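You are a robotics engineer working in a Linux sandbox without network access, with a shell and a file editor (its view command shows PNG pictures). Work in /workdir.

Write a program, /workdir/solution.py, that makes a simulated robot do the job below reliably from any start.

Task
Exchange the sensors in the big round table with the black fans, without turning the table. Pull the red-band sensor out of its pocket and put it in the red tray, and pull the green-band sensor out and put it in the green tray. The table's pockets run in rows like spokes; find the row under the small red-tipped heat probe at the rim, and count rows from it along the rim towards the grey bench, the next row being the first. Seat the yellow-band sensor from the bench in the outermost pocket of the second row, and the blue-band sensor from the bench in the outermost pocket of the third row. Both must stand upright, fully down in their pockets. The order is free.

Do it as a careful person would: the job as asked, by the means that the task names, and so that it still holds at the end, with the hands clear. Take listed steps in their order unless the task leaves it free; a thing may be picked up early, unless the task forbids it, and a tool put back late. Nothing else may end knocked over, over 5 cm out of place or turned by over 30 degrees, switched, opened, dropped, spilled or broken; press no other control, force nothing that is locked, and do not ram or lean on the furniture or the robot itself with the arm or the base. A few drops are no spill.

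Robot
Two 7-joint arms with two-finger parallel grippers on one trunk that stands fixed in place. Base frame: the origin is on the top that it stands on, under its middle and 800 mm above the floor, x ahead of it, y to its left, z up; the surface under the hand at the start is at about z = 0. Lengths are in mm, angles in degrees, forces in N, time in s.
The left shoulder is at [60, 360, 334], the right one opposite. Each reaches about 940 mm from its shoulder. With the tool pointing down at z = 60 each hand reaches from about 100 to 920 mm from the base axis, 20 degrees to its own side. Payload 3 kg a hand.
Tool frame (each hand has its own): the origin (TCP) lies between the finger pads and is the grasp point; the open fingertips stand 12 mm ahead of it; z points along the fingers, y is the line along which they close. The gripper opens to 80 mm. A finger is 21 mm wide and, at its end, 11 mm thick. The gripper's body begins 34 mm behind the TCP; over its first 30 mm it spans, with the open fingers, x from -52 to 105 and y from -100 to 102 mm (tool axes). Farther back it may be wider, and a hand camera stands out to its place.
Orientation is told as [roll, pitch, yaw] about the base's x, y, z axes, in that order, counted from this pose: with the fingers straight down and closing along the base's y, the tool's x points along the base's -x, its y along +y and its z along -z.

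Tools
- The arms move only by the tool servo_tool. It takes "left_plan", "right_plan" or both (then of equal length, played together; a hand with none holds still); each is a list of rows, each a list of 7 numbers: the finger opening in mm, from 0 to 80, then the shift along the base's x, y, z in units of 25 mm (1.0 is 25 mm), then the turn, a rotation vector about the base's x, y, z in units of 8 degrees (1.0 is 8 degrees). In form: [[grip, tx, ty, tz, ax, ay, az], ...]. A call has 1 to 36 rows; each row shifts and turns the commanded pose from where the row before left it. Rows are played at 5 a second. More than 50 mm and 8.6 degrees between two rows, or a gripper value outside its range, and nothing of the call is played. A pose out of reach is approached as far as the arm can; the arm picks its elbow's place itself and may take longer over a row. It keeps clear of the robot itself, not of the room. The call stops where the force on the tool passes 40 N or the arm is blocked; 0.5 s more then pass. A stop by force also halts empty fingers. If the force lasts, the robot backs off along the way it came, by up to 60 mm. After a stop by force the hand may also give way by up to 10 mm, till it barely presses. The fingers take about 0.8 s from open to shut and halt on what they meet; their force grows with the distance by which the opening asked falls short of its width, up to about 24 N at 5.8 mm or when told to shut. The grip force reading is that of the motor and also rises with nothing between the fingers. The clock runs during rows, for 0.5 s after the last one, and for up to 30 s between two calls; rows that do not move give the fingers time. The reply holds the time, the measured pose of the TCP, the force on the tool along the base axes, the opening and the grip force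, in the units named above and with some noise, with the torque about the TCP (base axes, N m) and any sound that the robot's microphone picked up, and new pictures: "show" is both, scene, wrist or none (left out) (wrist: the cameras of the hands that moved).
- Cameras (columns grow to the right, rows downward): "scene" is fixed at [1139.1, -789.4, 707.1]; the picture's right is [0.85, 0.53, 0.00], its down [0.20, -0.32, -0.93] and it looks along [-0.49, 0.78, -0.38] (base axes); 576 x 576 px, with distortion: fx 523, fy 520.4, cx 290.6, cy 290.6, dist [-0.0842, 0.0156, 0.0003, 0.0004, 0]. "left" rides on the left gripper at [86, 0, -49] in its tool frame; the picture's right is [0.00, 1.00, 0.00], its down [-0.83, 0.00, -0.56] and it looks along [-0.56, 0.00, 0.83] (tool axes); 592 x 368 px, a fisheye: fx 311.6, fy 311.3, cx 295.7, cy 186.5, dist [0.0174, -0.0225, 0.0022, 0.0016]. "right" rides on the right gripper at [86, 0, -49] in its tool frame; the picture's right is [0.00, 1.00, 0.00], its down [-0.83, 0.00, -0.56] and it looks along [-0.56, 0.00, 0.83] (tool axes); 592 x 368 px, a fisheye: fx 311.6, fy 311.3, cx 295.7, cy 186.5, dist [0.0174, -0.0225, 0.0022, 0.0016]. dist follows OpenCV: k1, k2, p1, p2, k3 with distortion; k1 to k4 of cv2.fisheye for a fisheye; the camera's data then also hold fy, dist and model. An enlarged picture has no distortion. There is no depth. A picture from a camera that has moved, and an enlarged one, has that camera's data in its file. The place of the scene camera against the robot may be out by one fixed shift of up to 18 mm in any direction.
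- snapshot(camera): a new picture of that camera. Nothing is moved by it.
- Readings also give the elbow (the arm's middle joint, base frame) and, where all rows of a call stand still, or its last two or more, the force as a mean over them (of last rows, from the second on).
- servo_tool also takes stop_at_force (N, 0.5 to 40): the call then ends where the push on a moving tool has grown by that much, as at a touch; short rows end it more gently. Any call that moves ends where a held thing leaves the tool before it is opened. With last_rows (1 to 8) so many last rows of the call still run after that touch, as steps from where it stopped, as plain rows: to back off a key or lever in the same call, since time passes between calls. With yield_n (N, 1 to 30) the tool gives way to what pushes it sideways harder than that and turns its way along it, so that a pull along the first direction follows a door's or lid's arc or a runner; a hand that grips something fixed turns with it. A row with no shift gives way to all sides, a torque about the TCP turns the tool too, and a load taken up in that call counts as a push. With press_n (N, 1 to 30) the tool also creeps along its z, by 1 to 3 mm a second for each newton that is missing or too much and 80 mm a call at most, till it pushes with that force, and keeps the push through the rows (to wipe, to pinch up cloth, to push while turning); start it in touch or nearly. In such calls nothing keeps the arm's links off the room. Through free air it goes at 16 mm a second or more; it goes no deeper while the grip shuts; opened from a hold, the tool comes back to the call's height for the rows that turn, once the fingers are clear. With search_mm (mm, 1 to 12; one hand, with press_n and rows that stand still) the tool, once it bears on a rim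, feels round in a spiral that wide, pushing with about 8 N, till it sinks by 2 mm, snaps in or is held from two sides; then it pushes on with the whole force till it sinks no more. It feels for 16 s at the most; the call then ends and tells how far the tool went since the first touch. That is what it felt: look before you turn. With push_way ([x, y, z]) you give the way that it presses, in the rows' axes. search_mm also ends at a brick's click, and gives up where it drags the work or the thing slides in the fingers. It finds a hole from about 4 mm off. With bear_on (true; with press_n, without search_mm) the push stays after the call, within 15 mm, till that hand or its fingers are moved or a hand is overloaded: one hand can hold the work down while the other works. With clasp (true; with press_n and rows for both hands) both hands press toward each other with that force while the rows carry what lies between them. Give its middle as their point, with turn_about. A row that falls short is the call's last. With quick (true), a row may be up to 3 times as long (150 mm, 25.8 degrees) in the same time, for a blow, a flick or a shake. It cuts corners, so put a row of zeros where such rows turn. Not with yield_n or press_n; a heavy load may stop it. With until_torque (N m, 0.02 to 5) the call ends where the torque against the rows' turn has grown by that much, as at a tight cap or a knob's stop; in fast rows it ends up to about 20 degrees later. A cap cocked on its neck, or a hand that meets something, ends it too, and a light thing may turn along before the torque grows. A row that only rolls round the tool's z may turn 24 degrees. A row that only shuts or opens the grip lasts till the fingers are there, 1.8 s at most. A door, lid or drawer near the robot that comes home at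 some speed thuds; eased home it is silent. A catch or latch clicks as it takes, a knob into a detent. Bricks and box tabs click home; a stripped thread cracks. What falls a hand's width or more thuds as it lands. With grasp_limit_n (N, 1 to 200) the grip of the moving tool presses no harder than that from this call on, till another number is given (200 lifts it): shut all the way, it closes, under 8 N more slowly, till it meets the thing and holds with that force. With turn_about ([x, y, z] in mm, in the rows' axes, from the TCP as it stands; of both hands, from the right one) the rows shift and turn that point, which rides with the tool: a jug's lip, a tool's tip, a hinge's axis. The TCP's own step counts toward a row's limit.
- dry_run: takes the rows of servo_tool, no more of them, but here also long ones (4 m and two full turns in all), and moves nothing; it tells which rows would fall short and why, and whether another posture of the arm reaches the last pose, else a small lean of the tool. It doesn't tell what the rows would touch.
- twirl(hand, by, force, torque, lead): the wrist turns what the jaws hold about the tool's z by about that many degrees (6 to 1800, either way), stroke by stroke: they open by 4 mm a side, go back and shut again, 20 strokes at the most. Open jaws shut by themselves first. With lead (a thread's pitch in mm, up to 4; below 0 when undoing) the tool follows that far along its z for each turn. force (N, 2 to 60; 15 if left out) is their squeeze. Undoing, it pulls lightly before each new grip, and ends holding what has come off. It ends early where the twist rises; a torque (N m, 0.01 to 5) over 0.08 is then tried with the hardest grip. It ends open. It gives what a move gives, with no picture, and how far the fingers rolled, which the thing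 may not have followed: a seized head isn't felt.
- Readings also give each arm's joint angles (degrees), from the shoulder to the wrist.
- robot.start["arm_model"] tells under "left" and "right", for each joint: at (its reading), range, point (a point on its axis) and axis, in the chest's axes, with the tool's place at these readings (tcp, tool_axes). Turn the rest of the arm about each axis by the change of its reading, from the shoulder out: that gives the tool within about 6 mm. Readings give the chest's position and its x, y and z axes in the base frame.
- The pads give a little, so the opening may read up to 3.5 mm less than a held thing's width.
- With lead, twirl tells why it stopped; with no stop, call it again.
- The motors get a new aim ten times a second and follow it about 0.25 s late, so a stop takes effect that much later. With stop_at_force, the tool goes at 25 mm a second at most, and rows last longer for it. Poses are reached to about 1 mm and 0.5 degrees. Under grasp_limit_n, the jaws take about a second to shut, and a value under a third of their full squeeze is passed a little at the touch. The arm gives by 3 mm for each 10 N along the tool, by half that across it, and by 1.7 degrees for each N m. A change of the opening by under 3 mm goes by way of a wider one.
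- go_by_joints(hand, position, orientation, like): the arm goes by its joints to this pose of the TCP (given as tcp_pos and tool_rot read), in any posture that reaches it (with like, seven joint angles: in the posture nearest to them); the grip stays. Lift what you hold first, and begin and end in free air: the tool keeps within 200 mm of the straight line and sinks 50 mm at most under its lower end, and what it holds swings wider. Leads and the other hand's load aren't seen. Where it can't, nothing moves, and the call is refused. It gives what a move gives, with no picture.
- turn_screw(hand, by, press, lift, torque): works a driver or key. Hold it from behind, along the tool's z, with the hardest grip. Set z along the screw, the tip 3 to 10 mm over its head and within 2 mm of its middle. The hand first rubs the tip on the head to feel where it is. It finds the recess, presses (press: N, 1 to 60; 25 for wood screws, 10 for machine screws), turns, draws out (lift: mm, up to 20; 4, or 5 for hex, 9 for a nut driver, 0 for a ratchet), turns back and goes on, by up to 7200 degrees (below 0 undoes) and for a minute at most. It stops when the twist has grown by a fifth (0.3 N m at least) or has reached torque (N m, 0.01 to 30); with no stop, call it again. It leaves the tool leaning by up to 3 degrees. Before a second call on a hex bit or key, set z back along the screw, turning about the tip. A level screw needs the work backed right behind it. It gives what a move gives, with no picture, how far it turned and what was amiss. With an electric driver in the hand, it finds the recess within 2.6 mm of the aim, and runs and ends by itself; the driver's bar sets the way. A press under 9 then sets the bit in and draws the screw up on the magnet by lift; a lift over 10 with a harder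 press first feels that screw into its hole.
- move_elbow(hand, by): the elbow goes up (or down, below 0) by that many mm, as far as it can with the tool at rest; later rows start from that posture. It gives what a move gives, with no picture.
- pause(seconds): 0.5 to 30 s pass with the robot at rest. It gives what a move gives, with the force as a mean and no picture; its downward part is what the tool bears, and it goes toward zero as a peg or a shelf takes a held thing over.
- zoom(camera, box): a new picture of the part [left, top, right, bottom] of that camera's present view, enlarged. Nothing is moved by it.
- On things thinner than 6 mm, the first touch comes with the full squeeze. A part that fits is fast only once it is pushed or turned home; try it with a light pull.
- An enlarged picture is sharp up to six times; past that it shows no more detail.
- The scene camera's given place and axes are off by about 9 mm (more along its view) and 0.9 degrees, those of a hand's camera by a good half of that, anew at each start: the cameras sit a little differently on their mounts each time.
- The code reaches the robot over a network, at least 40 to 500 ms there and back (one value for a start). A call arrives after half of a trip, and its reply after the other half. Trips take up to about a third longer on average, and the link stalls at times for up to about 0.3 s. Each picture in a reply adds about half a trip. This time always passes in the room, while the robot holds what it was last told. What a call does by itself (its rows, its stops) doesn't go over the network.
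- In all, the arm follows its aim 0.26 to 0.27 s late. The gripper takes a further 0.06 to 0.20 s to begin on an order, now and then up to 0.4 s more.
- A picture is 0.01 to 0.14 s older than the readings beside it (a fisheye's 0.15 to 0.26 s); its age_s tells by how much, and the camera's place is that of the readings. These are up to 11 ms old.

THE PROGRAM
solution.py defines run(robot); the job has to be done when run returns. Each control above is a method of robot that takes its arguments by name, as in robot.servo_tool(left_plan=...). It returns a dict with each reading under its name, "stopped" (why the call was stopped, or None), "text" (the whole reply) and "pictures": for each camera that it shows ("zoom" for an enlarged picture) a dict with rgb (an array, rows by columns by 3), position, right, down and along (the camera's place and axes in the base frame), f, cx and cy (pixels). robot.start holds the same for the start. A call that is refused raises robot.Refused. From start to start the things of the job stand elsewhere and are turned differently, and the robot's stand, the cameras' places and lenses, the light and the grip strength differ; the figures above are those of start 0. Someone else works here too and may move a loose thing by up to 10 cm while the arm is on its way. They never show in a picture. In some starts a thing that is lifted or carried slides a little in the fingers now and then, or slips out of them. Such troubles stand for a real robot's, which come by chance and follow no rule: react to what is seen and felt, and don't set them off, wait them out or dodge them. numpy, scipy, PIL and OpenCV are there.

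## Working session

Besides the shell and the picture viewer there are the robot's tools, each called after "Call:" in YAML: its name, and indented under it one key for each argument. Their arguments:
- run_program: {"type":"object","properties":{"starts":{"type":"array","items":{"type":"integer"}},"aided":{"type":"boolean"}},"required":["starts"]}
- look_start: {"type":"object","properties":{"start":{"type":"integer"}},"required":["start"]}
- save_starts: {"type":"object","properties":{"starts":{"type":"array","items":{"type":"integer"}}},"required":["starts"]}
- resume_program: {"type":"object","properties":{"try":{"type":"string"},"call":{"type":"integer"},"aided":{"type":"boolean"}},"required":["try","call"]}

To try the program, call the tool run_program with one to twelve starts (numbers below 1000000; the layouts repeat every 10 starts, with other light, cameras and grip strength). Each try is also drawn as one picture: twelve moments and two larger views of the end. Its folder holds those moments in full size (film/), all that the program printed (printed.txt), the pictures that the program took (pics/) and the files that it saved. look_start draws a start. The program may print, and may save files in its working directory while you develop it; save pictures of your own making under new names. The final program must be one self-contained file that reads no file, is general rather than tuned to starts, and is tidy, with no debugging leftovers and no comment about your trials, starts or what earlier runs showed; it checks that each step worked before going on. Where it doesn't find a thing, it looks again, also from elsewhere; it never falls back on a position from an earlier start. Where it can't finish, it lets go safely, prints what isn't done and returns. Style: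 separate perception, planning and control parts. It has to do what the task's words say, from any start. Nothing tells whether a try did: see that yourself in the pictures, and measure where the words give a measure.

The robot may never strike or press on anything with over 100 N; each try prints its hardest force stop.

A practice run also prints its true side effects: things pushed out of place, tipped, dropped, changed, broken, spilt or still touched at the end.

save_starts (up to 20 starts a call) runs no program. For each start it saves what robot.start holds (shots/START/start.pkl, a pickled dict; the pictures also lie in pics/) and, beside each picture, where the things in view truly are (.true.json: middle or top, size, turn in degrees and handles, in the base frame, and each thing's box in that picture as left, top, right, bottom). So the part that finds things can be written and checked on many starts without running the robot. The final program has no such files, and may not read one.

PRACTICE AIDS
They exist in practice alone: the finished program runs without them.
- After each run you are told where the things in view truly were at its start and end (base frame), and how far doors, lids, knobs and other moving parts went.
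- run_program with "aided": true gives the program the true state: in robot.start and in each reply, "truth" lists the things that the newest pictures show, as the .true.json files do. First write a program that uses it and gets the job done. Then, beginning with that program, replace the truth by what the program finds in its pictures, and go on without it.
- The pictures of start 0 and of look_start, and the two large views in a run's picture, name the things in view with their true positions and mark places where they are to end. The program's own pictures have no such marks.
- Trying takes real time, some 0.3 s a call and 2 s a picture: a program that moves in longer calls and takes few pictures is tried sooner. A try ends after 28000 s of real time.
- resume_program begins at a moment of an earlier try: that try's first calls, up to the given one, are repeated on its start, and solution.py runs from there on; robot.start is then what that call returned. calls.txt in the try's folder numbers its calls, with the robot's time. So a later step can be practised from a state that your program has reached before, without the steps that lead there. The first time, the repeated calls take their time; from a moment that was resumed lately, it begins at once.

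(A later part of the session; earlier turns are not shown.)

Call:
run_program:
  starts: [51,52,54,56]

```text
start 51: the program ran to its end; ended at 760 s after 391 calls; force stops 0; side effects: none; picture: runs/012_start51/film.png
truly, at the start (base frame, mm): red-band sensor middle [961.0, 304.0, 142.0], turned -41.0 degrees; red sorting tray middle [389.0, 123.0, 15.0], turned 100.0 degrees; green-band sensor middle [819.0, 521.0, 142.0], turned -70.0 degrees; green sorting tray middle [157.0, 7.0, 15.0], turned 87.0 degrees; yellow-band sensor middle [583.0, 355.0, 18.0], turned -32.0 degrees; fifth outer pocket top [901.0, 367.0, 124.0], turned -142.0 degrees; blue-band sensor middle [605.0, 230.0, 18.0], turned 18.0 degrees; fourth outer pocket top [853.0, 440.0, 124.0], turned -152.0 degrees; main switch middle [518.0, -30.0, 65.0], turned to 90.0 degrees (shut 0.0, open 90.0); fan switch middle [518.0, -95.0, 65.0], turned to 0.0 degrees (shut 0.0, open 120.0); belt switch middle [518.0, -163.0, 65.0], turned to 0.0 degrees (shut -50.0, open 50.0); reset button middle [579.0, -235.0, 57.0], slid to -0.0 (shut 0.0, open 4.0); table direction switch middle [518.0, -230.0, 65.0], turned to 0.0 degrees (shut 0.0, open 90.0); emergency stop button middle [600.0, -310.0, 80.0], slid to 0.0 (shut 0.0, open 8.0); pocket bar middle [315.0, 370.0, 6.0], turned -90.0 degrees; index button middle [518.0, -287.0, 57.0], slid to -0.0 (shut 0.0, open 4.0)
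truly, at the end (base frame, mm): red-band sensor middle [382.0, 124.0, 10.0], turned -92.0 degrees; red sorting tray middle [389.0, 123.0, 15.0], turned 100.0 degrees; green-band sensor middle [149.0, 10.0, 10.0], turned -108.0 degrees; green sorting tray middle [157.0, 7.0, 15.0], turned 87.0 degrees; yellow-band sensor middle [900.0, 368.0, 142.0], turned -51.0 degrees; fifth outer pocket top [901.0, 367.0, 124.0], turned -142.0 degrees; blue-band sensor middle [852.0, 440.0, 142.0], turned -62.0 degrees; fourth outer pocket top [853.0, 440.0, 124.0], turned -152.0 degrees; tester contact arm middle [442.0, -392.0, 99.0], turned to 150.0 degrees (shut 0.0, open 150.0); home button middle [518.0, -333.0, 57.0], slid to -0.0 (shut 0.0, open 4.0); test button middle [442.0, -528.0, 42.0], slid to -0.0 (shut 0.0, open 4.0); work carrier middle [279.0, -320.0, 37.0], turned -90.0 degrees; sensor tester middle [460.0, -485.0, 46.0], turned -90.0 degrees; index button middle [518.0, -287.0, 57.0], slid to -0.0 (shut 0.0, open 4.0); emergency stop button middle [600.0, -310.0, 80.0], slid to 0.0 (shut 0.0, open 8.0); table direction switch middle [518.0, -230.0, 65.0], turned to 0.0 degrees (shut 0.0, open 90.0)
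truly, parts that move: main switch turns from 0 (shut) to 90 (open) degrees: 90 at the start, 90 to 90 on the way, 90 at the end; fan switch turns from 0 (shut) to 120 (open) degrees: 0 at the start, 0 to 0 on the way, 0 at the end; belt switch turns from -50 (shut) to 50 (open) degrees: 0 at the start, 0 to 0 on the way, 0 at the end; reset button slides from 0 (shut) to 4 (open) mm: -0 at the start, -0 to -0 on the way, -0 at the end; table direction switch turns from 0 (shut) to 90 (open) degrees: 0 at the start, 0 to 0 on the way, 0 at the end; emergency stop button slides from 0 (shut) to 8 (open) mm: 0 at the start, 0 to 0 on the way, 0 at the end; index button slides from 0 (shut) to 4 (open) mm: -0 at the start, -0 to -0 on the way, -0 at the end; tester contact arm turns from 0 (shut) to 150 (open) degrees: 150 at the start, 150 to 150 on the way, 150 at the end
green-band sensor: its tray was not found
Done: red-band sensor in its tray.
Done: green-band sensor in its tray.
Done: yellow-band sensor seated in row 2.
Done: blue-band sensor seated in row 3.

start 52: the program ran to its end; ended at 662 s after 387 calls; force stops 0; side effects: none; picture: runs/012_start52/film.png
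truly, at the start (base frame, mm): red-band sensor middle [961.0, 254.0, 142.0], turned -41.0 degrees; red sorting tray middle [567.0, 112.0, 15.0], turned 132.0 degrees; green-band sensor middle [819.0, 471.0, 142.0], turned -70.0 degrees; green sorting tray middle [345.0, 35.0, 15.0], turned -90.0 degrees; yellow-band sensor middle [412.0, 76.0, 18.0], turned 150.0 degrees; fifth outer pocket top [901.0, 317.0, 124.0], turned -142.0 degrees; blue-band sensor middle [398.0, 170.0, 18.0], turned -105.0 degrees; fourth outer pocket top [853.0, 390.0, 124.0], turned -152.0 degrees; main switch middle [518.0, -80.0, 65.0], turned to 90.0 degrees (shut 0.0, open 90.0); fan switch middle [518.0, -145.0, 65.0], turned to 0.0 degrees (shut 0.0, open 120.0); belt switch middle [518.0, -213.0, 65.0], turned to 0.0 degrees (shut -50.0, open 50.0); reset button middle [579.0, -285.0, 57.0], slid to -0.0 (shut 0.0, open 4.0); table direction switch middle [518.0, -280.0, 65.0], turned to 0.0 degrees (shut 0.0, open 90.0); emergency stop button middle [600.0, -360.0, 80.0], slid to 0.0 (shut 0.0, open 8.0); index button middle [518.0, -337.0, 57.0], slid to -0.0 (shut 0.0, open 4.0); pocket bar middle [315.0, 320.0, 6.0], turned -90.0 degrees
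truly, at the end (base frame, mm): red-band sensor middle [574.0, 108.0, 10.0], turned 111.0 degrees; red sorting tray middle [567.0, 112.0, 15.0], turned 133.0 degrees; green-band sensor middle [353.0, 33.0, 10.0], turned 75.0 degrees; green sorting tray middle [345.0, 35.0, 15.0], turned -90.0 degrees; yellow-band sensor middle [400.0, 42.0, 6.0], turned 177.0 degrees; fifth outer pocket top [901.0, 317.0, 124.0], turned -142.0 degrees; blue-band sensor middle [853.0, 390.0, 142.0], turned 118.0 degrees; fourth outer pocket top [853.0, 390.0, 124.0], turned -152.0 degrees; tester contact arm middle [442.0, -442.0, 99.0], turned to 150.0 degrees (shut 0.0, open 150.0); home button middle [518.0, -383.0, 57.0], slid to -0.0 (shut 0.0, open 4.0); index button middle [518.0, -337.0, 57.0], slid to -0.0 (shut 0.0, open 4.0); work carrier middle [279.0, -370.0, 37.0], turned -90.0 degrees; table direction switch middle [518.0, -280.0, 65.0], turned to 0.0 degrees (shut 0.0, open 90.0); emergency stop button middle [600.0, -360.0, 80.0], slid to 0.0 (shut 0.0, open 8.0); test button middle [442.0, -578.0, 42.0], slid to -0.0 (shut 0.0, open 4.0); dusting brush middle [410.0, -342.0, 8.0], turned -90.0 degrees
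truly, parts that move: main switch turns from 0 (shut) to 90 (open) degrees: 90 at the start, 90 to 90 on the way, 90 at the end; fan switch turns from 0 (shut) to 120 (open) degrees: 0 at the start, 0 to 0 on the way, 0 at the end; belt switch turns from -50 (shut) to 50 (open) degrees: 0 at the start, 0 to 0 on the way, 0 at the end; reset button slides from 0 (shut) to 4 (open) mm: -0 at the start, -0 to -0 on the way, -0 at the end; table direction switch turns from 0 (shut) to 90 (open) degrees: 0 at the start, 0 to 0 on the way, 0 at the end; emergency stop button slides from 0 (shut) to 8 (open) mm: 0 at the start, 0 to 0 on the way, 0 at the end; index button slides from 0 (shut) to 4 (open) mm: -0 at the start, -0 to -0 on the way, -0 at the end; tester contact arm turns from 0 (shut) to 150 (open) degrees: 150 at the start, 150 to 150 on the way, 150 at the end
yellow-band sensor: there is no room to take hold of it
yellow-band sensor: there is no room to take hold of it
yellow-band sensor: the arm was stopped: stopped in row 5 (left hand): the force on the tool changed by as much as was asked; the commanded pose now lies on the row's line, as far along as the tool got
yellow-band sensor: the arm was stopped: stopped in row 3 (left hand): the force on the tool changed by as much as was asked; the commanded pose now lies on the row's line, as far along as the tool got
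yellow-band sensor: the arm was stopped: stopped in row 5 (left hand): the force on the tool changed by as much as was asked; the commanded pose now lies on the row's line, as far along as the tool got
yellow-band sensor: it could not be picked up
Done: red-band sensor in its tray.
Done: green-band sensor in its tray.
NOT DONE: yellow-band sensor seated in row 2.
Done: blue-band sensor seated in row 3.

start 54: the program ran to its end; ended at 1435 s after 637 calls; force stops 0; side effects: none; picture: runs/012_start54/film.png
truly, at the start (base frame, mm): red-band sensor middle [961.0, 304.0, 142.0], turned -41.0 degrees; red sorting tray middle [524.0, 119.0, 15.0], turned 47.0 degrees; green-band sensor middle [820.0, 521.0, 142.0], turned -70.0 degrees; green sorting tray middle [375.0, 199.0, 15.0], turned 8.0 degrees; yellow-band sensor middle [628.0, 206.0, 18.0], turned -5.0 degrees; fifth outer pocket top [901.0, 367.0, 124.0], turned -142.0 degrees; blue-band sensor middle [415.0, 297.0, 18.0], turned 133.0 degrees; fourth outer pocket top [853.0, 440.0, 124.0], turned -152.0 degrees; main switch middle [518.0, -30.0, 65.0], turned to 90.0 degrees (shut 0.0, open 90.0); fan switch middle [518.0, -95.0, 65.0], turned to 0.0 degrees (shut 0.0, open 120.0); belt switch middle [518.0, -163.0, 65.0], turned to 0.0 degrees (shut -50.0, open 50.0); table direction switch middle [518.0, -230.0, 65.0], turned to 0.0 degrees (shut 0.0, open 90.0); reset button middle [579.0, -235.0, 57.0], slid to -0.0 (shut 0.0, open 4.0)
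truly, at the end (base frame, mm): red-band sensor middle [523.0, 107.0, 10.0], turned 79.0 degrees; red sorting tray middle [524.0, 119.0, 15.0], turned 47.0 degrees; green-band sensor middle [377.0, 198.0, 10.0], turned 38.0 degrees; green sorting tray middle [375.0, 199.0, 15.0], turned 8.0 degrees; yellow-band sensor middle [627.0, 189.0, 18.0], turned -5.0 degrees; fifth outer pocket top [901.0, 367.0, 124.0], turned -142.0 degrees; blue-band sensor middle [854.0, 441.0, 142.0], turned -62.0 degrees; fourth outer pocket top [853.0, 440.0, 124.0], turned -152.0 degrees; tester contact arm middle [442.0, -392.0, 99.0], turned to 150.0 degrees (shut 0.0, open 150.0); home button middle [518.0, -333.0, 57.0], slid to -0.0 (shut 0.0, open 4.0); test button middle [442.0, -528.0, 42.0], slid to -0.0 (shut 0.0, open 4.0); work carrier middle [279.0, -320.0, 37.0], turned -90.0 degrees; sensor tester middle [460.0, -485.0, 46.0], turned -90.0 degrees; index button middle [518.0, -287.0, 57.0], slid to -0.0 (shut 0.0, open 4.0); emergency stop button middle [600.0, -310.0, 80.0], slid to 0.0 (shut 0.0, open 8.0); table direction switch middle [518.0, -230.0, 65.0], turned to 0.0 degrees (shut 0.0, open 90.0)
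truly, parts that move: main switch turns from 0 (shut) to 90 (open) degrees: 90 at the start, 90 to 90 on the way, 90 at the end; fan switch turns from 0 (shut) to 120 (open) degrees: 0 at the start, 0 to 0 on the way, 0 at the end; belt switch turns from -50 (shut) to 50 (open) degrees: 0 at the start, 0 to 0 on the way, 0 at the end; table direction switch turns from 0 (shut) to 90 (open) degrees: 0 at the start, 0 to 0 on the way, 0 at the end; reset button slides from 0 (shut) to 4 (open) mm: -0 at the start, -0 to -0 on the way, -0 at the end; tester contact arm turns from 0 (shut) to 150 (open) degrees: 150 at the start, 150 to 150 on the way, 150 at the end; home button slides from 0 (shut) to 4 (open) mm: -0 at the start, -0 to -0 on the way, -0 at the end; test button slides from 0 (shut) to 4 (open) mm: -0 at the start, -0 to -0 on the way, -0 at the end
yellow-band sensor: the sensor was not found
yellow-band sensor: the sensor was not found
yellow-band sensor: it could not be picked up
yellow-band sensor: it could not be picked up
yellow-band sensor: it could not be picked up
yellow-band sensor: it could not be picked up
Done: red-band sensor in its tray.
Done: green-band sensor in its tray.
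NOT DONE: yellow-band sensor seated in row 2.
Done: blue-band sensor seated in row 3.

start 56: the program ran to its end; ended at 436 s after 250 calls; force stops 0; side effects: none; picture: runs/012_start56/film.png
truly, at the start (base frame, mm): red-band sensor middle [961.0, 204.0, 142.0], turned -41.0 degrees; red sorting tray middle [479.0, 17.0, 15.0], turned -128.0 degrees; green-band sensor middle [819.0, 421.0, 142.0], turned -70.0 degrees; green sorting tray middle [427.0, 177.0, 15.0], turned -52.0 degrees; yellow-band sensor middle [523.0, 247.0, 18.0], turned 100.0 degrees; fifth outer pocket top [901.0, 267.0, 124.0], turned -142.0 degrees; blue-band sensor middle [582.0, 242.0, 18.0], turned -21.0 degrees; fourth outer pocket top [853.0, 340.0, 124.0], turned -152.0 degrees; main switch middle [518.0, -130.0, 65.0], turned to 90.0 degrees (shut 0.0, open 90.0); fan switch middle [518.0, -195.0, 65.0], turned to 0.0 degrees (shut 0.0, open 120.0); work carrier middle [560.0, 692.0, 93.0], turned -155.0 degrees; belt switch middle [518.0, -263.0, 65.0], turned to 0.0 degrees (shut -50.0, open 50.0); pocket bar middle [315.0, 270.0, 6.0], turned -90.0 degrees
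truly, at the end (base frame, mm): red-band sensor middle [482.0, 28.0, 10.0], turned -92.0 degrees; red sorting tray middle [479.0, 17.0, 15.0], turned -128.0 degrees; green-band sensor middle [419.0, 177.0, 10.0], turned -81.0 degrees; green sorting tray middle [427.0, 177.0, 15.0], turned -52.0 degrees; yellow-band sensor middle [901.0, 267.0, 142.0], turned 128.0 degrees; fifth outer pocket top [901.0, 267.0, 124.0], turned -142.0 degrees; blue-band sensor middle [853.0, 341.0, 142.0], turned 118.0 degrees; fourth outer pocket top [853.0, 340.0, 124.0], turned -152.0 degrees; tester contact arm middle [442.0, -492.0, 99.0], turned to 150.0 degrees (shut 0.0, open 150.0); home button middle [518.0, -433.0, 57.0], slid to -0.0 (shut 0.0, open 4.0); index button middle [518.0, -387.0, 57.0], slid to -0.0 (shut 0.0, open 4.0); table direction switch middle [518.0, -330.0, 65.0], turned to 0.0 degrees (shut 0.0, open 90.0); work carrier middle [279.0, -420.0, 37.0], turned -90.0 degrees; emergency stop button middle [600.0, -410.0, 80.0], slid to 0.0 (shut 0.0, open 8.0); belt switch middle [518.0, -263.0, 65.0], turned to 0.0 degrees (shut -50.0, open 50.0); dusting brush middle [410.0, -392.0, 8.0], turned -90.0 degrees
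truly, parts that move: main switch turns from 0 (shut) to 90 (open) degrees: 90 at the start, 90 to 90 on the way, 90 at the end; fan switch turns from 0 (shut) to 120 (open) degrees: 0 at the start, 0 to 0 on the way, 0 at the end; belt switch turns from -50 (shut) to 50 (open) degrees: 0 at the start, 0 to 0 on the way, 0 at the end; tester contact arm turns from 0 (shut) to 150 (open) degrees: 150 at the start, 150 to 150 on the way, 150 at the end; home button slides from 0 (shut) to 4 (open) mm: -0 at the start, -0 to -0 on the way, -0 at the end; index button slides from 0 (shut) to 4 (open) mm: -0 at the start, -0 to -0 on the way, -0 at the end; table direction switch turns from 0 (shut) to 90 (open) degrees: 0 at the start, 0 to 0 on the way, 0 at the end; emergency stop button slides from 0 (shut) to 8 (open) mm: 0 at the start, 0 to 0 on the way, 0 at the end
yellow-band sensor: the arm was stopped: stopped in row 7 (left hand): the force on the tool changed by as much as was asked; the commanded pose now lies on the row's line, as far along as the tool got
yellow-band sensor: the arm was stopped: stopped in row 7 (left hand): the force on the tool changed by as much as was asked; the commanded pose now lies on the row's line, as far along as the tool got
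Done: red-band sensor in its tray.
Done: green-band sensor in its tray.
Done: yellow-band sensor seated in row 2.
Done: blue-band sensor seated in row 3.
```

```bash
cd /workdir && cut -c1-210 runs/012_start54/log.txt | head -150
```

```text
#63 survey cam [-2.3  1.2  8.2  0.  -0.2 -0.3] table [1299.3  667.3  120. ] -122.9 blue:[416.4 295.6  -0.3] y132.5 t0.0 green:[820.6 520.1 124. ] y109.8 t0.0 red:[962.4 302.6 124.4] y138.7 t0.0 yellow:[629.4 20
  #70 confirm yellow True [628.9 204.6   0.1] y174.6 t0.0
  #73 confirm yellow True [628.8 204.3   0.3] y174.6 t0.0
#75 t168 close yellow True w26.9 h-95 l40 load [-18.   -0.   25.4] q[  7.  39.   0. 112.  61.  47.  42.]
#79 t177 release [629.8 227.   38.5] y175.0 t50.3
  #86 confirm blue True [415.8 295.6   0.1] y132.6 t0.0
  #89 confirm blue True [416.3 296.3  -1.5] y132.8 t0.0
#91 t199 close blue True w26.8 h-137 l20 load [-9.6 -0.  30.3] q[  7.  17.   1. 150.  32.  29.  20.]
#94 t205 release [416.  297.1 138.5] y132.9 t0.1
  #103 confirm red True [962.1 302.6 123.9] y138.7 t0.0
  #106 confirm red True [961.8 302.8 123.9] y139.0 t0.0
#108 t233 close red True w25.7 h31 l50 load [-21.4  -0.   22. ] q[   6.   72.   -1.   42.  -53.   35. -106.]
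  #113 tray red [524.3 117.1   0. ] y47.3 t0.0
#115 t250 release [540.2 113.9  11.1] y-92.1 t49.9
  #119 tray red [524.1 116.8   0. ] y47.3 t0.0
#120 in place red True
  #125 confirm green False [820.6 520.1 124. ] y109.8 t0.0
  #129 found green [820.4 520.2 124.3] y109.7 t0.0
  #134 confirm green False [820.4 520.2 124.3] y109.7 t0.0
  #138 found green [820.5 520.1 124.6] y109.8 t0.0
  #143 confirm green True [820.6 520.1 123.6] y109.7 t0.0
  #146 confirm green True [820.5 520.2 124.1] y109.9 t0.0
#148 t320 close green True w26.6 h20 l45 load [-19.8  -0.   23.8] q[ -18.   44.   -0.   91.  -78.    2. -101.]
  #153 tray green [375.1 198.1   0. ] y8.0 t0.0
  #155 t339 STOP stopped in row 16 (left hand): the force on the tool changed by as much as  at [375.1 200.9  35. ] short [-0.2 -0.2 -0.1] F [-0.3 -0.7 -0.4] w26.6
#156 t341 release [383.1 190.6   6.9] y-141.9 t30.0
  #160 tray green [375.2 197.9   0. ] y8.1 t0.0
#161 in place green True
  #165 confirm yellow False [820.6 520.1 123.8] y109.7 t0.0
    #174 lying_sensor [849.1 556.7 132.5] None
    #175 lying_sensor [878.8 555.8 153.6] None
    #176 lying_sensor [867.8 589.4  92.5] None
    #180 lying_sensor [812.3 593.1  98.9] None
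    #181 lying_sensor [822.6 615.   45.1] None
    #182 lying_sensor [899.1 442.4 154.5] None
    #187 lying_sensor [406.6 254.4 111.5] None
    #194 lying_sensor [819.9 539.4 114.5] None
    #195 lying_sensor [315.1 448.1  11.7] None
    #201 lying_sensor [932.3 371.  126.4] None
    #202 lying_sensor [627.9 189.7   6.8] None
    #206 lying_sensor [374.2 204.8  17. ] None
    #207 lying_sensor [ 534.3 -166.4   65.6] None
    #208 lying_sensor [380.4 260.7 147.8] None
    #214 lying_sensor [245.5 360.   19.4] None
    #215 lying_sensor [269.  341.2  60.7] None
    #216 lying_sensor [238.8 448.1  15.8] None
    #221 lying_sensor [284.2 319.3  73.3] None
    #222 lying_sensor [421.1 294.2  34.5] None
    #223 lying_sensor [345.2 264.1 165. ] None
    #228 lying_sensor [245.1 116.2   9.9] None
    #229 lying_sensor [244.5  70.4   8.6] None
    #230 lying_sensor [421.5 295.4  36.7] None
    #237 lying_sensor [587.4 -15.8  57.7] None
    #238 lying_sensor [ 516.7 -215.3   59.9] None
    #239 lying_sensor [ 504.  -163.1   68.6] None
    #243 lying_sensor [890.6 382.2 131.7] None
    #244 lying_sensor [997.9 454.1  81.7] None
    #245 lying_sensor [935.1 396.5 116.3] None
    #251 lying_sensor [982.1 382.9  40.7] None
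    #252 lying_sensor [884.4 440.4 164.8] None
    #253 lying_sensor [955.3 385.3 129.9] None
    #257 lying_sensor [859.4 519.6 162.3] None
    #258 lying_sensor [817.1 607.3  35.1] None
    #259 lying_sensor [946.7 377.7 165.8] None
    #263 lying_sensor [912.7 385.4 157. ] None
    #264 lying_sensor [954.5 367.3  91.3] None
    #265 lying_sensor [956.8 386.7 116.2] None
 ! 265 find_sensor the sensor was not found
 ! 265 take the sensor was not found
 ! 265 seat the sensor was not found
  #266 back_off to [792.2 340.7 359. ]
  #271 confirm blue True [417.3 296.1  -0.3] y132.5 t0.0
  #274 confirm blue True [417.2 295.9  -0.1] y132.6 t0.0
#276 t639 close blue True w26.6 h-138 l40 load [-18.   -0.   25.4] q[ -2.  24.   2. 139.  32.  53.  15.]
  #280 load True [-18.4  -1.4  26.7] [ 0.3  0.6 -0.3] w26.6 at [440.9 316.1  62.8] y132.9 t0.8
  #284 pocket [853.8 439.1 124.9] y-62.2 t0.0
  #285 load True [-17.9   1.2  25.5] [ 0.1  0.1 -0.1] w26.6 at [826.  422.4 188.8] y-63.2 t0.5
  #288 load True [-17.6   1.4  24.8] [ 0.1 -0.3 -0.1] w26.6 at [854.6 439.7 145.4] y-62.3 t0.6
  #290 t665 STOP stopped in row 8 (left hand): the force on the tool changed by as much as w at [851.5 440.2 155. ] short [-0.7 -1.1 -2.3] F [ 0.5 -0.1  0.9] w26.6
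  #293 load True [-17.7   1.2  25.2] [ 0.1  0.  -0.2] w26.6 at [854.6 440.5 124.4] y-62.3 t0.4
#293 t667 release [854.6 440.5 124.4] y-62.3 t0.4
  #298 confirm blue True [854.3 440.3 123.8] y-62.4 t0.0
  #299 pocket [853.9 439.2 124.9] y-62.2 t0.0
#299 in place blue True
  #300 confirm blue True [854.4 440.3 123.8] y-62.4 t0.0
  #301 pocket [853.9 439.2 124.4] y-62.2 t0.0
#301 in place blue True
  #304 tray red [524.6 118.3   0. ] y47.1 t0.0
#305 in place red True
  #305 tray green [375. 198.   0.] y8.2 t0.0
#306 in place green True
    #316 lying_sensor [850.9 574.   14.5] None
    #317 lying_sensor [867.  667.7  21.2] None
    #318 lying_sensor [912.  385.1 159.8] None
    #324 lying_sensor [854.8 439.9 159.1] None
    #325 lying_sensor [912.6 456.3  37.2] None
    #326 lying_sensor [900.1 548.9 167. ] None
    #330 lying_sensor [619.7 187.8  24.4] None
    #331 lying_sensor [627.6 188.6   5.5] None
    #337 lying_sensor [315.7 424.4  13.4] None
    #343 lying_sensor [627.6 188.6   5.5] None
    #348 lying_sensor [ 536.6 -107.5   48.7] None
    #349 lying_sensor [ 503.2 -157.4   76.3] None
    #350 lying_sensor [503.3 -94.6  68.6] None
    #355 lying_sensor [269.6 341.3  61.3] None
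    #356 lying_sensor [323.6 380.2  59.9] None
    #357 lying_sensor [336.1 324.6  67.2] None
    #362 lying_sensor [337.  321.1  75.7] None
    #363 lying_sensor [341.3 258.7 159.6] None
    #364 lying_sensor [315.8 156.  104.6] None
    #368 lying_sensor [312.5 446.5  19.7] None
    #369 lying_sensor [242.2 113.    6.5] None
    #376 lying_sensor [595.1 -91.2  46.6] None
    #377 lying_sensor [537.7 107.8  18.4] None
    #378 lying_sensor [586.6 -79.7  60.1] None
    #385 lying_sensor [882.8 588.6  25. ] None
    #386 lying_sensor [900.2 337.5 166.2] None
    #387 lying_sensor [932.5 400.7 115.7] None
    #393 lying_sensor [1063.7  267.6  122. ] None
    #394 lying_sensor [1058.9  361.7    2.2] None
    #395 lying_sensor [889.9 569.2 154.7] None
    #401 lying_sensor [902.5 490.   10.9] None
    #402 lying_sensor [922.4 376.  139.8] None
    #403 lying_sensor [806.6 511.  106. ] None
    #409 lying_sensor [950.2 490.3  97. ] None
    #410 lying_sensor [924.8 399.8 163.7] None
    #411 lying_sensor [997.8 302.7 115.9] None
 ! 411 find_sensor the sensor was not found
 ! 411 take the sensor was not found
 ! 411 seat the sensor was not found
  #412 back_off to [792.2 340.1 359.8]
  #417 confirm blue True [853.6 439.3 129.1] y-62.6 t0.0
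  #418 pocket [853.9 438.9 125.5] y-62.3 t0.0
  #422 confirm blue True [854.3 440.4 123.7] y-62.4 t0.0
  #423 pocket [854.1 439.4 124.4] y-62.1 t0.0
#423 in place blue True
  #426 tray red [525.5 118.4   0. ] y47.1 t0.0
#427 in place red True
  #430 tray green [375.3 198.9   0. ] y8.0 t0.0
#431 in place green True
    #441 lying_sensor [866.7 442.5 110.9] None
    #442 lying_sensor [862.2 456.6 135.4] None
    #443 lying_sensor [863.1 548.9 116. ] None
    #448 lying_sensor [799.1 579.2 153.1] None
    #449 lying_sensor [858.3 703.3  83.8] None
    #450 lying_sensor [875.4 461.7  96. ] None
    #454 lying_sensor [618.8 188.7  25.7] None
    #455 lying_sensor [408.4 255.6 112.2] None
    #456 lying_sensor [627.6 188.4   5.1] None
    #463 lying_sensor [315.6 447.2  12.6] None
```

```bash
cd /workdir && cut -c1-210 runs/012_start52/log.txt | grep -v "load True" | head -120
```

```text
#71 survey cam [-2.6  3.6 -1.3 -0.5 -0.1 -0.6] table [1297.2  625.4  120. ] -122.1 blue:[399.2 170.5   0.6] y75.1 t0.0 green:[820.5 471.7 124.5] y109.8 t0.0 red:[962.3 254.5 124.7] y138.9 t0.0 yellow:[413.1  76
  #78 confirm yellow True [413.2  76.7   0.1] y150.0 t0.0
  #81 confirm yellow True [413.6  76.4  -0.1] y149.7 t0.0
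#83 t160 close yellow True w9.7 h60 l0 load [ 0.  0. 32.] q[ 38.  23.   0. 144.  -1.  13.  10.]
#87 t170 release [410.8  70.6  28.4] y60.2 t10.0
  #94 confirm blue True [399.  170.8   0.4] y75.2 t0.0
  #97 confirm blue True [400.2 170.4  -0.5] y75.2 t0.0
#99 t190 close blue True w26.9 h164 l5 load [-2.4 -0.  31.9] q[ 22.  18.   6. 153.  -3.  14.  16.]
#102 t196 release [400.3 169.5 137.9] y75.1 t0.1
  #111 confirm red True [962.5 254.4 124.3] y138.9 t0.0
  #114 confirm red True [962.5 254.2 124.2] y138.9 t0.0
#116 t219 close red True w25.7 h31 l55 load [-22.9  -0.   20.1] q[ 11.  76.  -2.  36. -59.  38. -98.]
  #121 tray red [567.8 113.    0. ] y132.4 t0.0
#123 t237 release [584.9 117.5  12. ] y-67.0 t55.0
  #127 tray red [567.7 112.9   0. ] y132.4 t0.0
#128 in place red True
  #135 confirm green True [820.3 471.6 124.2] y109.8 t0.0
  #138 confirm green True [820.5 471.5 124.1] y109.8 t0.0
#140 t265 close green True w26.7 h20 l45 load [-19.8  -0.   23.8] q[-13.  42.  -1.  92. -83.   4. -93.]
  #145 tray green [344.7  35.7   0. ] y90.2 t0.0
  #147 t282 STOP stopped in row 15 (left hand): the force on the tool changed by as much as  at [339.5  35.   32.9] short [ 0.2 -0.4 -1.2] F [ 0.2  0.  -0.2] w26.7
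#148 t284 release [358.7  30.    9.1] y-104.7 t45.1
  #152 tray green [344.7  35.7   0. ] y90.1 t0.0
#153 in place green True
    #164 lying_sensor [400.   34.    9.7] [402.2  60.3   5.5] y-3.0 t90.0
  #164 found yellow [402.2  60.3   5.5] y-3.0 t90.0
 ! 164 take there is no room to take hold of it
 ! 164 seat there is no room to take hold of it
  #165 back_off to [403.4  74.2 235.6]
  #170 confirm blue True [401.  170.5   0. ] y75.1 t0.0
  #173 confirm blue True [401.  170.4   0.4] y75.1 t0.0
#175 t325 close blue True w26.7 h165 l40 load [-18.   -0.   25.4] q[ 27.  30.  -1. 127.   8.  63.   5.]
  #183 pocket [854.2 390.8 125. ] y-62.1 t0.0
  #189 t350 STOP stopped in row 8 (left hand): the force on the tool changed by as much as w at [848.5 387.7 156. ] short [ 0.5  0.6 -2.2] F [ 0.6 -0.1  0.4] w26.7
#192 t352 release [854.  390.5 124.5] y-62.3 t0.4
  #197 confirm blue True [853.9 390.3 123.9] y-62.2 t0.0
  #198 pocket [854.2 390.8 125.3] y-62.1 t0.0
#198 in place blue True
  #199 confirm blue True [853.8 390.3 124. ] y-62.2 t0.0
  #200 pocket [854.2 390.8 125.3] y-62.1 t0.0
#200 in place blue True
  #203 tray red [568.1 112.8   0. ] y132.5 t0.0
#204 in place red True
  #207 tray green [345.3  36.5   0. ] y90.1 t0.0
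#208 in place green True
    #219 lying_sensor [400.3  33.9   8.9] [402.9  60.    5.5] y-4.0 t90.0
  #219 found yellow [402.9  60.    5.5] y-4.0 t90.0
 ! 219 take there is no room to take hold of it
 ! 219 seat there is no room to take hold of it
  #220 back_off to [401.3  68.  236. ]
  #225 confirm blue True [854.1 390.3 123.4] y-62.1 t0.0
  #226 pocket [854.1 390.4 125.9] y-62.2 t0.0
#226 in place blue True
  #229 tray red [567.6 112.7   0. ] y132.6 t0.0
#230 in place red True
  #233 tray green [345.3  35.9   0. ] y90.3 t0.0
#234 in place green True
    #242 lying_sensor [400.1  35.1  10. ] [401.7  60.2   5.5] y-2.0 t90.0
  #242 found yellow [401.7  60.2   5.5] y-2.0 t90.0
    #249 lying_sensor [400.8  33.8  10.7] [402.7  61.3   5.5] y-4.0 t90.0
  #249 confirm yellow True [402.7  61.3   5.5] y-4.0 t90.0
    #252 lying_sensor [400.8  35.   10.7] [397.2   8.7   5.5] y174.0 t90.0
  #252 confirm yellow True [397.2   8.7   5.5] y-6.0 t90.0
    #258 lying_sensor [399.9  35.   10.7] [401.6  60.4   5.5] y-1.5 t90.0
  #258 confirm yellow True [401.6  60.4   5.5] y-1.5 t90.0
    #265 lying_sensor [400.9  34.   10.7] [402.7  61.3   5.5] y-6.5 t90.0
  #265 confirm yellow True [402.7  61.3   5.5] y-6.5 t90.0
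    #268 lying_sensor [399.7  35.1  10.7] [403.1  61.1   5.5] y-7.5 t90.0
  #268 confirm yellow True [403.1  61.1   5.5] y-7.5 t90.0
  #269 t476 STOP stopped in row 5 (left hand): the force on the tool changed by as much as w at [399.2  29.   29.8] short [  0.5   6.2 -13.2] F [-0.1  0.   0.9] w39.9
 ! 269 _check the arm was stopped: stopped in row 5 (left hand): the force on the tool changed by as much as was asked; the commanded pose now lies on the row's line, as far along as the tool got
 ! 269 take the arm was stopped: stopped in row 5 (left hand): the force on the tool changed by as much as was asked; the commanded pose now lies on the row's line, as far along as the tool got
 ! 269 seat the arm was stopped: stopped in row 5 (left hand): the force on the tool changed by as much as was asked; the commanded pose now lies on the row's line, as far along as the tool got
  #270 back_off to [395.8   4.9  84. ]
    #276 lying_sensor [399.7  35.   10.7] [401.1  60.2   5.5] y-2.0 t90.0
  #276 confirm yellow True [401.1  60.2   5.5] y-2.0 t90.0
    #279 lying_sensor [400.2  33.8  10.7] [402.6  60.8   5.5] y-3.5 t90.0
  #279 confirm yellow True [402.6  60.8   5.5] y-3.5 t90.0
  #280 t496 STOP stopped in row 3 (left hand): the force on the tool changed by as much as w at [400.2  18.7  33.8] short [  0.6  13.1 -16.7] F [0.  1.1 0.6] w39.9
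 ! 280 _check the arm was stopped: stopped in row 3 (left hand): the force on the tool changed by as much as was asked; the commanded pose now lies on the row's line, as far along as the tool got
 ! 280 take the arm was stopped: stopped in row 3 (left hand): the force on the tool changed by as much as was asked; the commanded pose now lies on the row's line, as far along as the tool got
 ! 280 seat the arm was stopped: stopped in row 3 (left hand): the force on the tool changed by as much as was asked; the commanded pose now lies on the row's line, as far along as the tool got
  #281 back_off to [400.4  18.7  94. ]
    #289 lying_sensor [400.9  34.5  10.7] [402.3  61.1   5.5] y-5.5 t90.0
  #289 confirm yellow True [402.3  61.1   5.5] y-5.5 t90.0
    #292 lying_sensor [399.8  34.8  10.7] [397.4   8.4   5.5] y174.5 t90.0
  #292 confirm yellow True [397.4   8.4   5.5] y-5.5 t90.0
    #298 lying_sensor [399.9  34.7  10.7] [401.5  60.4   5.5] y-1.0 t90.0
  #298 confirm yellow True [401.5  60.4   5.5] y-1.0 t90.0
    #305 lying_sensor [401.1  34.   10.7] [402.6  61.7   5.5] y-6.0 t90.0
  #305 confirm yellow True [402.6  61.7   5.5] y-6.0 t90.0
    #308 lying_sensor [399.8  35.5  10.7] [397.6   8.5   5.5] y175.0 t90.0
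  #308 confirm yellow True [397.6   8.5   5.5] y-5.0 t90.0
    #314 lying_sensor [399.9  34.8  10.7] [401.2  60.1   5.5] y-1.0 t90.0
  #314 confirm yellow True [401.2  60.1   5.5] y-1.0 t90.0
    #321 lying_sensor [400.7  33.7  10.7] [402.9  61.3   5.5] y-6.5 t90.0
  #321 confirm yellow True [402.9  61.3   5.5] y-6.5 t90.0
    #324 lying_sensor [399.9  35.1  10.7] [403.3  61.    5.5] y-7.5 t90.0
  #324 confirm yellow True [403.3  61.    5.5] y-7.5 t90.0
  #325 t571 STOP stopped in row 5 (left hand): the force on the tool changed by as much as w at [398.9  30.5  29.5] short [  0.9   4.6 -12.9] F [-1.1 -0.1  1.7] w40.0
 ! 325 _check the arm was stopped: stopped in row 5 (left hand): the force on the tool changed by as much as was asked; the commanded pose now lies on the row's line, as far along as the tool got
 ! 325 take the arm was stopped: stopped in row 5 (left hand): the force on the tool changed by as much as was asked; the commanded pose now lies on the row's line, as far along as the tool got
 ! 325 seat the arm was stopped: stopped in row 5 (left hand): the force on the tool changed by as much as was asked; the commanded pose now lies on the row's line, as far along as the tool got
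  #326 back_off to [397.3  17.4  86.2]
    #333 lying_sensor [399.8  34.8  10.7] [402.6  61.5   5.5] y-5.5 t90.0
  #333 confirm yellow True [402.6  61.5   5.5] y-5.5 t90.0
    #336 lying_sensor [400.1  35.2  10.7] [397.2   9.    5.5] y174.0 t90.0
  #336 confirm yellow True [397.2   9.    5.5] y-6.0 t90.0
    #342 lying_sensor [399.9  35.2  10.7] [401.3  60.5   5.5] y-0.5 t90.0
  #342 confirm yellow True [401.3  60.5   5.5] y-0.5 t90.0
    #349 lying_sensor [401.1  34.1  10.7] [403.   61.2   5.5] y-6.0 t90.0
  #349 confirm yellow True [403.   61.2   5.5] y-6.0 t90.0
    #352 lying_sensor [400.2  35.   10.7] [397.8   9.    5.5] y175.0 t90.0
  #352 confirm yellow True [397.8   9.    5.5] y-5.0 t90.0
    #358 lying_sensor [400.1  35.3  10.7] [401.4  60.4   5.5] y-0.5 t90.0
  #358 confirm yellow True [401.4  60.4   5.5] y-0.5 t90.0
    #365 lying_sensor [401.2  34.   10.7] [401.8  61.7   5.5] y-4.0 t90.0
  #365 confirm yellow True [401.8  61.7   5.5] y-4.0 t90.0
    #368 lying_sensor [399.9  35.3  10.7] [397.2   8.4   5.5] y174.5 t90.0
  #368 confirm yellow True [397.2   8.4   5.5] y-5.5 t90.0
```

```bash
cd /workdir && cat src/12_sensor.py
```

```text
def rounded_box_distance(xy, half, radius):
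    """Signed distance from the outline of a rounded rectangle."""
    d = np.abs(xy) - np.asarray(half) + radius
    return np.linalg.norm(np.maximum(d, 0), axis=-1) + np.minimum(d.max(-1), 0) - radius


def peaks(score, least, spacing, count):
    """The best local maxima of a raster, as (row, column)."""
    rows, columns = np.nonzero((score == ndimage.maximum_filter(score, spacing)) & (score > least))
    order = np.argsort(-score[rows, columns])[:count]
    return list(zip(rows[order], columns[order]))


def spot_connectors(view, grid, foot_z, least, count):
    """Where a sensor may stand on a level: a white ring round a dark opening. Gives (score, pose)."""
    points = grid.at(foot_z + SENSOR_HEIGHT)
    image, seen = view.sample(view.rgb.min(2).astype(np.float32), points)
    if seen.sum() < 400:
        return []
    x, y, width, height = cv2.boundingRect(seen.astype(np.uint8))
    crop = np.s_[y:y + height, x:x + width]
    points, seen, image = points[crop], seen[crop], np.log(image[crop] + 10)
    image = cv2.GaussianBlur(image, (0, 0), 0.3 / grid.step)

    def shifted(layer, shift):
        move = np.c_[np.eye(2), -shift[:2] / grid.step]
        return cv2.warpAffine(layer, move, (width, height), borderMode=cv2.BORDER_REPLICATE)

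    yaws = np.arange(0, 180, 5 if grid.step < 0.6 else 10)
    best, best_yaw = np.full(image.shape, -9.0, np.float32), np.zeros(image.shape)
    for yaw in yaws:
        inner, outer, walls = [], [], []
        for along, across, length, wall in ((yaw, yaw + 90, 7.0, 4.05), (yaw + 90, yaw, 2.0, 9.75)):
            strip = sum(shifted(image, t * unit(along)) for t in np.linspace(-length, length, 5)) / 5
            for side in (unit(across), -unit(across)):
                walls.append(shifted(strip, wall * side))
                inner.append(walls[-1] - shifted(strip, (wall - 2.7) * side))
                outer.append(walls[-1] - shifted(strip, (wall + 2.5) * side))
        uneven = np.max(walls, 0) - np.min(walls, 0)
        score = np.minimum(np.min(inner, 0), 0.6) + np.minimum(np.mean(outer, 0), 0.2) - 0.5 * uneven
        best_yaw[score > best] = yaw
        best = np.maximum(best, score)
    spacing = int(24 / grid.step)
    best[~ndimage.minimum_filter(seen, spacing // 2)] = -9
    return [(float(best[at]), Pose.upright(points[at] - SENSOR_HEIGHT * UP, best_yaw[at]))
            for at in peaks(best, least, spacing, count)]


class Mouth:
    """The edges of the white rim on top of a sensor, as traced in one view."""

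    def __init__(self, view, pose, reach):
        eye = pose.inverse().place(view.pose.p) - SENSOR_HEIGHT * UP
        points, normals = [], []
        for axis, length, count in ((0, 1.8, 6), (1, 7.0, 10)):
            for outward in np.eye(3)[axis], -np.eye(3)[axis]:
                # A white wall that shows beside an edge blurs it, unless the wall shows broadly.
                edges = []
                if not 0.05 < MOUTH_DEPTH * (MOUTH_HALF[axis] - eye @ outward) / eye[2] < 1.4:
                    edges.append((MOUTH_HALF[axis] * outward + SENSOR_HEIGHT * UP, outward))
                if eye @ outward < SHELL_HALF[axis] + 0.02 * eye[2]:
                    edges.append((SHELL_HALF[axis] * outward + SENSOR_HEIGHT * UP, -outward))
                for middle, to_white in edges:
                    points += list(middle + np.outer(np.linspace(-length, length, count), np.cross(outward, UP)))
                    normals += [to_white] * count
        points, normals = np.array(points), np.array(normals)
        along = np.cross(normals, UP)
        step = 0.05
        offsets = np.arange(-reach, reach + step / 2, step)
        probes = (points[:, None, None] + offsets[:, None, None] * normals[:, None, None]
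                  + np.linspace(-0.5, 0.5, 5)[:, None] * along[:, None, None])
        grey, seen = view.sample(view.grey, pose.place(probes))
        rise = ndimage.gaussian_filter1d(grey.mean(2), 3.5, axis=1, order=1, mode="nearest")
        at = rise.argmax(1)
        good = seen.all((1, 2)) & (at > 0) & (at < len(offsets) - 1) & (rise.max(1) > 0.4)
        rows, at = np.nonzero(good)[0], at[good]
        before, top, after = rise[rows, at - 1], rise[rows, at], rise[rows, at + 1]
        found = offsets[at] + step * 0.5 * (before - after) / (before - 2 * top + after - 1e-9)
        edge = points[good] + found[:, None] * normals[good]
        self.view, self.points, self.count = view, points[good], len(points)
        self.pixels = view.project(pose.place(edge))
        tangent = view.project(pose.place(edge + 0.1 * along[good])) - self.pixels
        mm_per_pixel = np.linalg.norm(pose.place(SENSOR_HEIGHT * UP) - view.pose.p) / view.f[0]
        self.across = normalized(tangent[:, ::-1] * [-1, 1]) * mm_per_pixel

    def misses(self, pose):
        """How far, in mm across the line of sight, the edges lie from those of a pose."""
        return ((self.view.project(pose.place(self.points)) - self.pixels) * self.across).sum(1)

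    def agreement(self, pose, tolerance=0.3):
        return (np.abs(self.misses(pose)) < tolerance).sum() / self.count


def about_mouth(pose, change):
    """A sensor's pose, shifted and turned about its mouth."""
    top = Pose(SENSOR_HEIGHT * UP, np.eye(3))
    return (pose @ top).nudged(change) @ top.inverse()


def fit_mouth(view, pose):
    """Refine a sensor's place and yaw; also gives the traced mouth and the share of it that fits."""
    change, mouth = np.zeros(4), None

    def moved(c):
        return about_mouth(pose, [6 * c[0], 6 * c[1], 8 * c[2], 0, 0, 10 * c[3]])

    for reach in (1.1, 0.8, 0.7):
        mouth = Mouth(view, moved(change), reach)
        if len(mouth.points) < 12:
            return pose, mouth, 0.0
        change = least_squares(lambda c: np.r_[mouth.misses(moved(c)) / 0.06, c], change, loss="soft_l1").x
    return moved(change), mouth, mouth.agreement(moved(change))


BAND_RGB = {"red": (170, 35, 45), "green": (35, 115, 50), "yellow": (205, 160, 35), "blue": (40, 105, 175)}


def tint(rgb, colour):
    """How strongly pixels show a colour (0 for grey and for other colours)."""
    logs = np.log(np.asarray(rgb, np.float32) + 12)
    chroma = logs - logs.mean(-1, keepdims=True)
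    wanted = np.log(np.array(BAND_RGB[colour]) + 12.0)
    along = chroma @ normalized(wanted - wanted.mean())
    return np.where(along > 0.88 * np.linalg.norm(chroma, axis=-1), along, 0)


def band_colour(view, pose):
    """The colour of the band of a sensor at a pose, or None."""
    angles = np.arange(0, 360, 7.5)
    outward = unit(angles) * [0.5, 1, 0]
    ring = outward / (np.abs(outward[:, :2] / [11.0, 5.1]) ** 6).sum(1, keepdims=True) ** (1 / 6)
    eye = pose.inverse().place(view.pose.p)
    facing = np.argsort(-normalized((ring / [11.0, 5.1, 1]) ** 5 / [11.0, 5.1, 1]) @ eye)[:20]
    heights = BAND_HEIGHT + np.linspace(-2.5, 2.5, 11)
    rgb, _ = view.sample(view.rgb, pose.place(ring[facing, None] + heights[:, None] * UP))
    white, _ = view.sample(view.rgb, pose.place(ring * [0.88, 0.8, 1] + SENSOR_HEIGHT * UP))
    white = np.median(white, 0)
    strength = {colour: np.percentile(tint(rgb * white.mean() / white, colour).max(1), 60) for colour in BAND_RGB}
    colour = max(strength, key=strength.get)
    return colour if strength[colour] > 0.2 else None


@dataclass
class Sighting:
    colour: str
    pose: Pose
    mouth: Mouth


def standing_sensor(view, guess, half=16.0):
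    """The sensor that stands near a guessed place in an enlarged view, or None."""
    for _, pose in spot_connectors(view, Grid.around(guess, half + 12, 0.35), guess[2], 0.2, 2):
        pose, mouth, agreement = fit_mouth(view, pose)
        if agreement > 0.7:
            return Sighting(band_colour(view, pose), pose, mouth)
    return None


def band_tilt(view, pose, colour):
    """The turn about its mouth's long axis that puts a sensor's band where the view shows it."""
    eye = pose.inverse().place(view.pose.p) - SENSOR_HEIGHT * UP
    head_on = -np.degrees(np.arctan2(eye[1], eye[2]))
    aside = np.arange(-55, 55.1, 0.25)
    line = np.linspace([-6, 4.9, BAND_HEIGHT], [6, 4.9, BAND_HEIGHT], 9) - SENSOR_HEIGHT * UP
    points = np.array([line * [1, np.copysign(1, angle), 1] @ turn([head_on + angle, 0, 0]).T for angle in aside])
    strength = np.median(tint(view.sample(view.rgb, pose.place(points + SENSOR_HEIGHT * UP))[0], colour), 1)
    ridge = strength - ndimage.grey_opening(strength, 80)
    if ridge.max() < 0.15:
        return head_on      # only from there does the connector hide the band
    top = np.argmax(ridge * np.exp(-((head_on + aside) / 30) ** 2))
    runs, _ = ndimage.label(ridge > ridge[top] / 2)
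    return head_on + np.average(aside, weights=ridge * (runs == runs[top]))


def held_sensor(view, expected, colour):
    """The pose of the sensor between the fingers, which may have slid and tilted, or None."""
    local = view.seen_from(expected)
    local.free = np.ones_like(view.free)
    grid = Grid.around(np.zeros(2), 24, 0.35)
    spots = [spot for z in (0, -4, 4, -8, -13) for spot in spot_connectors(local, grid, z, 0.4, 1)]
    for _, pose in sorted(spots, key=lambda spot: -spot[0])[:3]:
        pose = min(both_ways(pose), key=lambda way: abs(way.yaw))
        for _ in range(3):
            pose, _, agreement = fit_mouth(local, pose)
            pose = about_mouth(pose, [0, 0, 0, band_tilt(local, pose, colour), 0, 0])
        if agreement > 0.5 and np.linalg.norm(pose.place(SENSOR_HEIGHT * UP) - SENSOR_HEIGHT * UP) < 20:
            return expected @ pose
    return None


def band_rays(view, colour):
    """Directions from the camera to small patches of a band's colour."""
    patches, count = ndimage.label((tint(cv2.GaussianBlur(view.rgb, (0, 0), 0.6), colour) > 0.2) & view.free)
    areas = np.bincount(patches.ravel())[1:]
    middles = ndimage.center_of_mass(patches > 0, patches, 1 + np.nonzero((areas > 6) & (areas < 400))[0])
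    return view.rays(np.reshape(middles, (-1, 2))[:, ::-1]) @ view.pose.R.T


def band_places(view, others, colour):
    """Points at which both a view and one of some others show a band's colour, the surest first."""
    found = []
    for other in others:
        gap = other.pose.p - view.pose.p
        for ray, other_ray in itertools.product(band_rays(view, colour), band_rays(other, colour)):
            normal = np.cross(ray, other_ray)
            if np.linalg.norm(normal) > 0.2:
                point = view.pose.p + ray * (np.cross(gap, other_ray) @ normal) / (normal @ normal)
                if 0 < point[2] < TABLE_Z + 50:
                    found.append((abs(gap @ normalized(normal)), point))
    return [point for miss, point in sorted(found, key=lambda pair: pair[0]) if miss < 4]


class Lying:
    """The look of a sensor that lies on a face or on an end.

    Its frame: origin on top of the band, x towards the connector, z up.
    """

    def __init__(self, on_face):
        foot, body, shell = (12.0, 13.0, SHELL_HALF[0]) if on_face else (5.0, 5.2, SHELL_HALF[1])
        self.depth = 5.2 if on_face else 12.0
        self.height = self.depth + SENSOR_HALF[int(on_face)]
        axes = turn([0, 90, 0]) @ turn([0, 0, 90 if on_face else 0])
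        self.sensor = Pose(np.array([-BAND_HEIGHT, 0, -self.depth]), axes)
        self.band = np.linspace([0, 2.5 - shell, 0], [0, shell - 2.5, 0], 9)
        sides = [np.linspace([start, side * half, -5], [end, side * half, -5], int(end - start))
                 for start, end, half in ((-25, -18, foot), (-15, -3, body), (2.5, 9, shell)) for side in (1, -1)]
        ends = [self.band + [x, 0, -0.5] for x in (-BAND_HEIGHT, SENSOR_HEIGHT - BAND_HEIGHT)]
        self.edges = np.vstack(sides + ends)
        self.across = np.repeat([[0, 0.9, 0], [0.9, 0, 0]], [sum(map(len, sides)), sum(map(len, ends))], 0)

    def fit(self, view, band, colour):
        """The best (score, pose) with the band near a point; the score is 2 at the most."""
        under = band[2] - self.height
        level = next((z for z in (0, TABLE_Z, TABLE_Z + BAR_HEIGHT) if under - 4 < z < under + 14), under)
        if level < 0:
            return 0.0, None
        band = view.on_level(view.project(band), level + self.height)
        brightness, strength = np.log(view.grey + 10), tint(cv2.GaussianBlur(view.rgb, (0, 0), 1.5), colour)

        def score(trials):
            def sample(image, points):
                x, y, z = points.T[..., None, None]
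                turned = x * unit(trials[:, 2]) + y * unit(trials[:, 2] + 90) + z * UP
                return view.sample(image, band + trials * [1, 1, 0] + turned)[0]

            steps = sample(brightness, self.edges + self.across) - sample(brightness, self.edges - self.across)
            beside = np.maximum(*(sample(strength, self.band + [x, 0, 0]) for x in (-3.5, 3.5)))
            return np.tanh(np.abs(steps) / 0.15).mean(0) + np.tanh((sample(strength, self.band) - beside) / 0.3).mean(0)

        shifts = np.arange(-6, 6.1, 1.0)
        trials = np.array(list(itertools.product(shifts, shifts, range(0, 360, 5))))
        best, fit = climb(score, trials[score(trials).argmax()], [0.5, 0.5, 2.0], 3)
        return fit, Pose.upright(band + [*best[:2], 0], best[2]) @ self.sensor


def lies_on_end(pose):
    return abs(pose.R[2, 0]) > 0.7


def band_top(pose):
    """The highest point of the band of a sensor that lies."""
    return pose.place(BAND_HEIGHT * UP) + Lying(not lies_on_end(pose)).depth * UP


def lying_sensor(view, band, colour):
    """The pose of a sensor that lies with its band near a point in an enlarged view, or None."""
    fit, pose = max((Lying(on_face).fit(view, band, colour) for on_face in (True, False)), key=lambda pair: pair[0])
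    return pose if fit > 1.45 else None


def adjust(groups, camera):
    """Find the camera's error and the poses of standing sensors that were each seen from several sides.

    Gives the poses and, for each sighting in turn, how badly it fits.
    """
    starts = [Pose.upright(np.median([s.pose.p for s in group], 0), group[-1].pose.yaw) for group in groups]
    slack = np.repeat([8.0, 0.8], 3)

    def poses(x):
        return [pose.nudged([*c[:3], 0, 0, c[3]]) for pose, c in zip(starts, x[6:].reshape(-1, 4))]

    def edges(x):
        camera.error = x[:6] * slack
        return [s.mouth.misses(facing(pose, s.pose)) for pose, group in zip(poses(x), groups) for s in group]

    x = np.zeros(6 + 4 * len(groups))
    for scale in (20.0, 1.0):
        x = least_squares(lambda x: np.r_[np.concatenate(edges(x)) / 0.15, x[:6], x[6:] / 20], x,
                          loss="soft_l1", f_scale=scale).x
    return poses(x), [np.sqrt(np.mean(misses ** 2)) for misses in edges(x)]


def calibrate(sightings, camera):
    """Set the camera right by the sightings that agree with each other; gives the sensors' poses by colour."""
    sightings = sorted(sightings, key=lambda sighting: sighting.colour)
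    while sightings:
        groups = [list(group) for _, group in itertools.groupby(sightings, lambda sighting: sighting.colour)]
        poses, misfits = adjust(groups, camera)
        if max(misfits) < 1.0:
            return {group[0].colour: pose for group, pose in zip(groups, poses)}
        del sightings[int(np.argmax(misfits))]
    return {}
```

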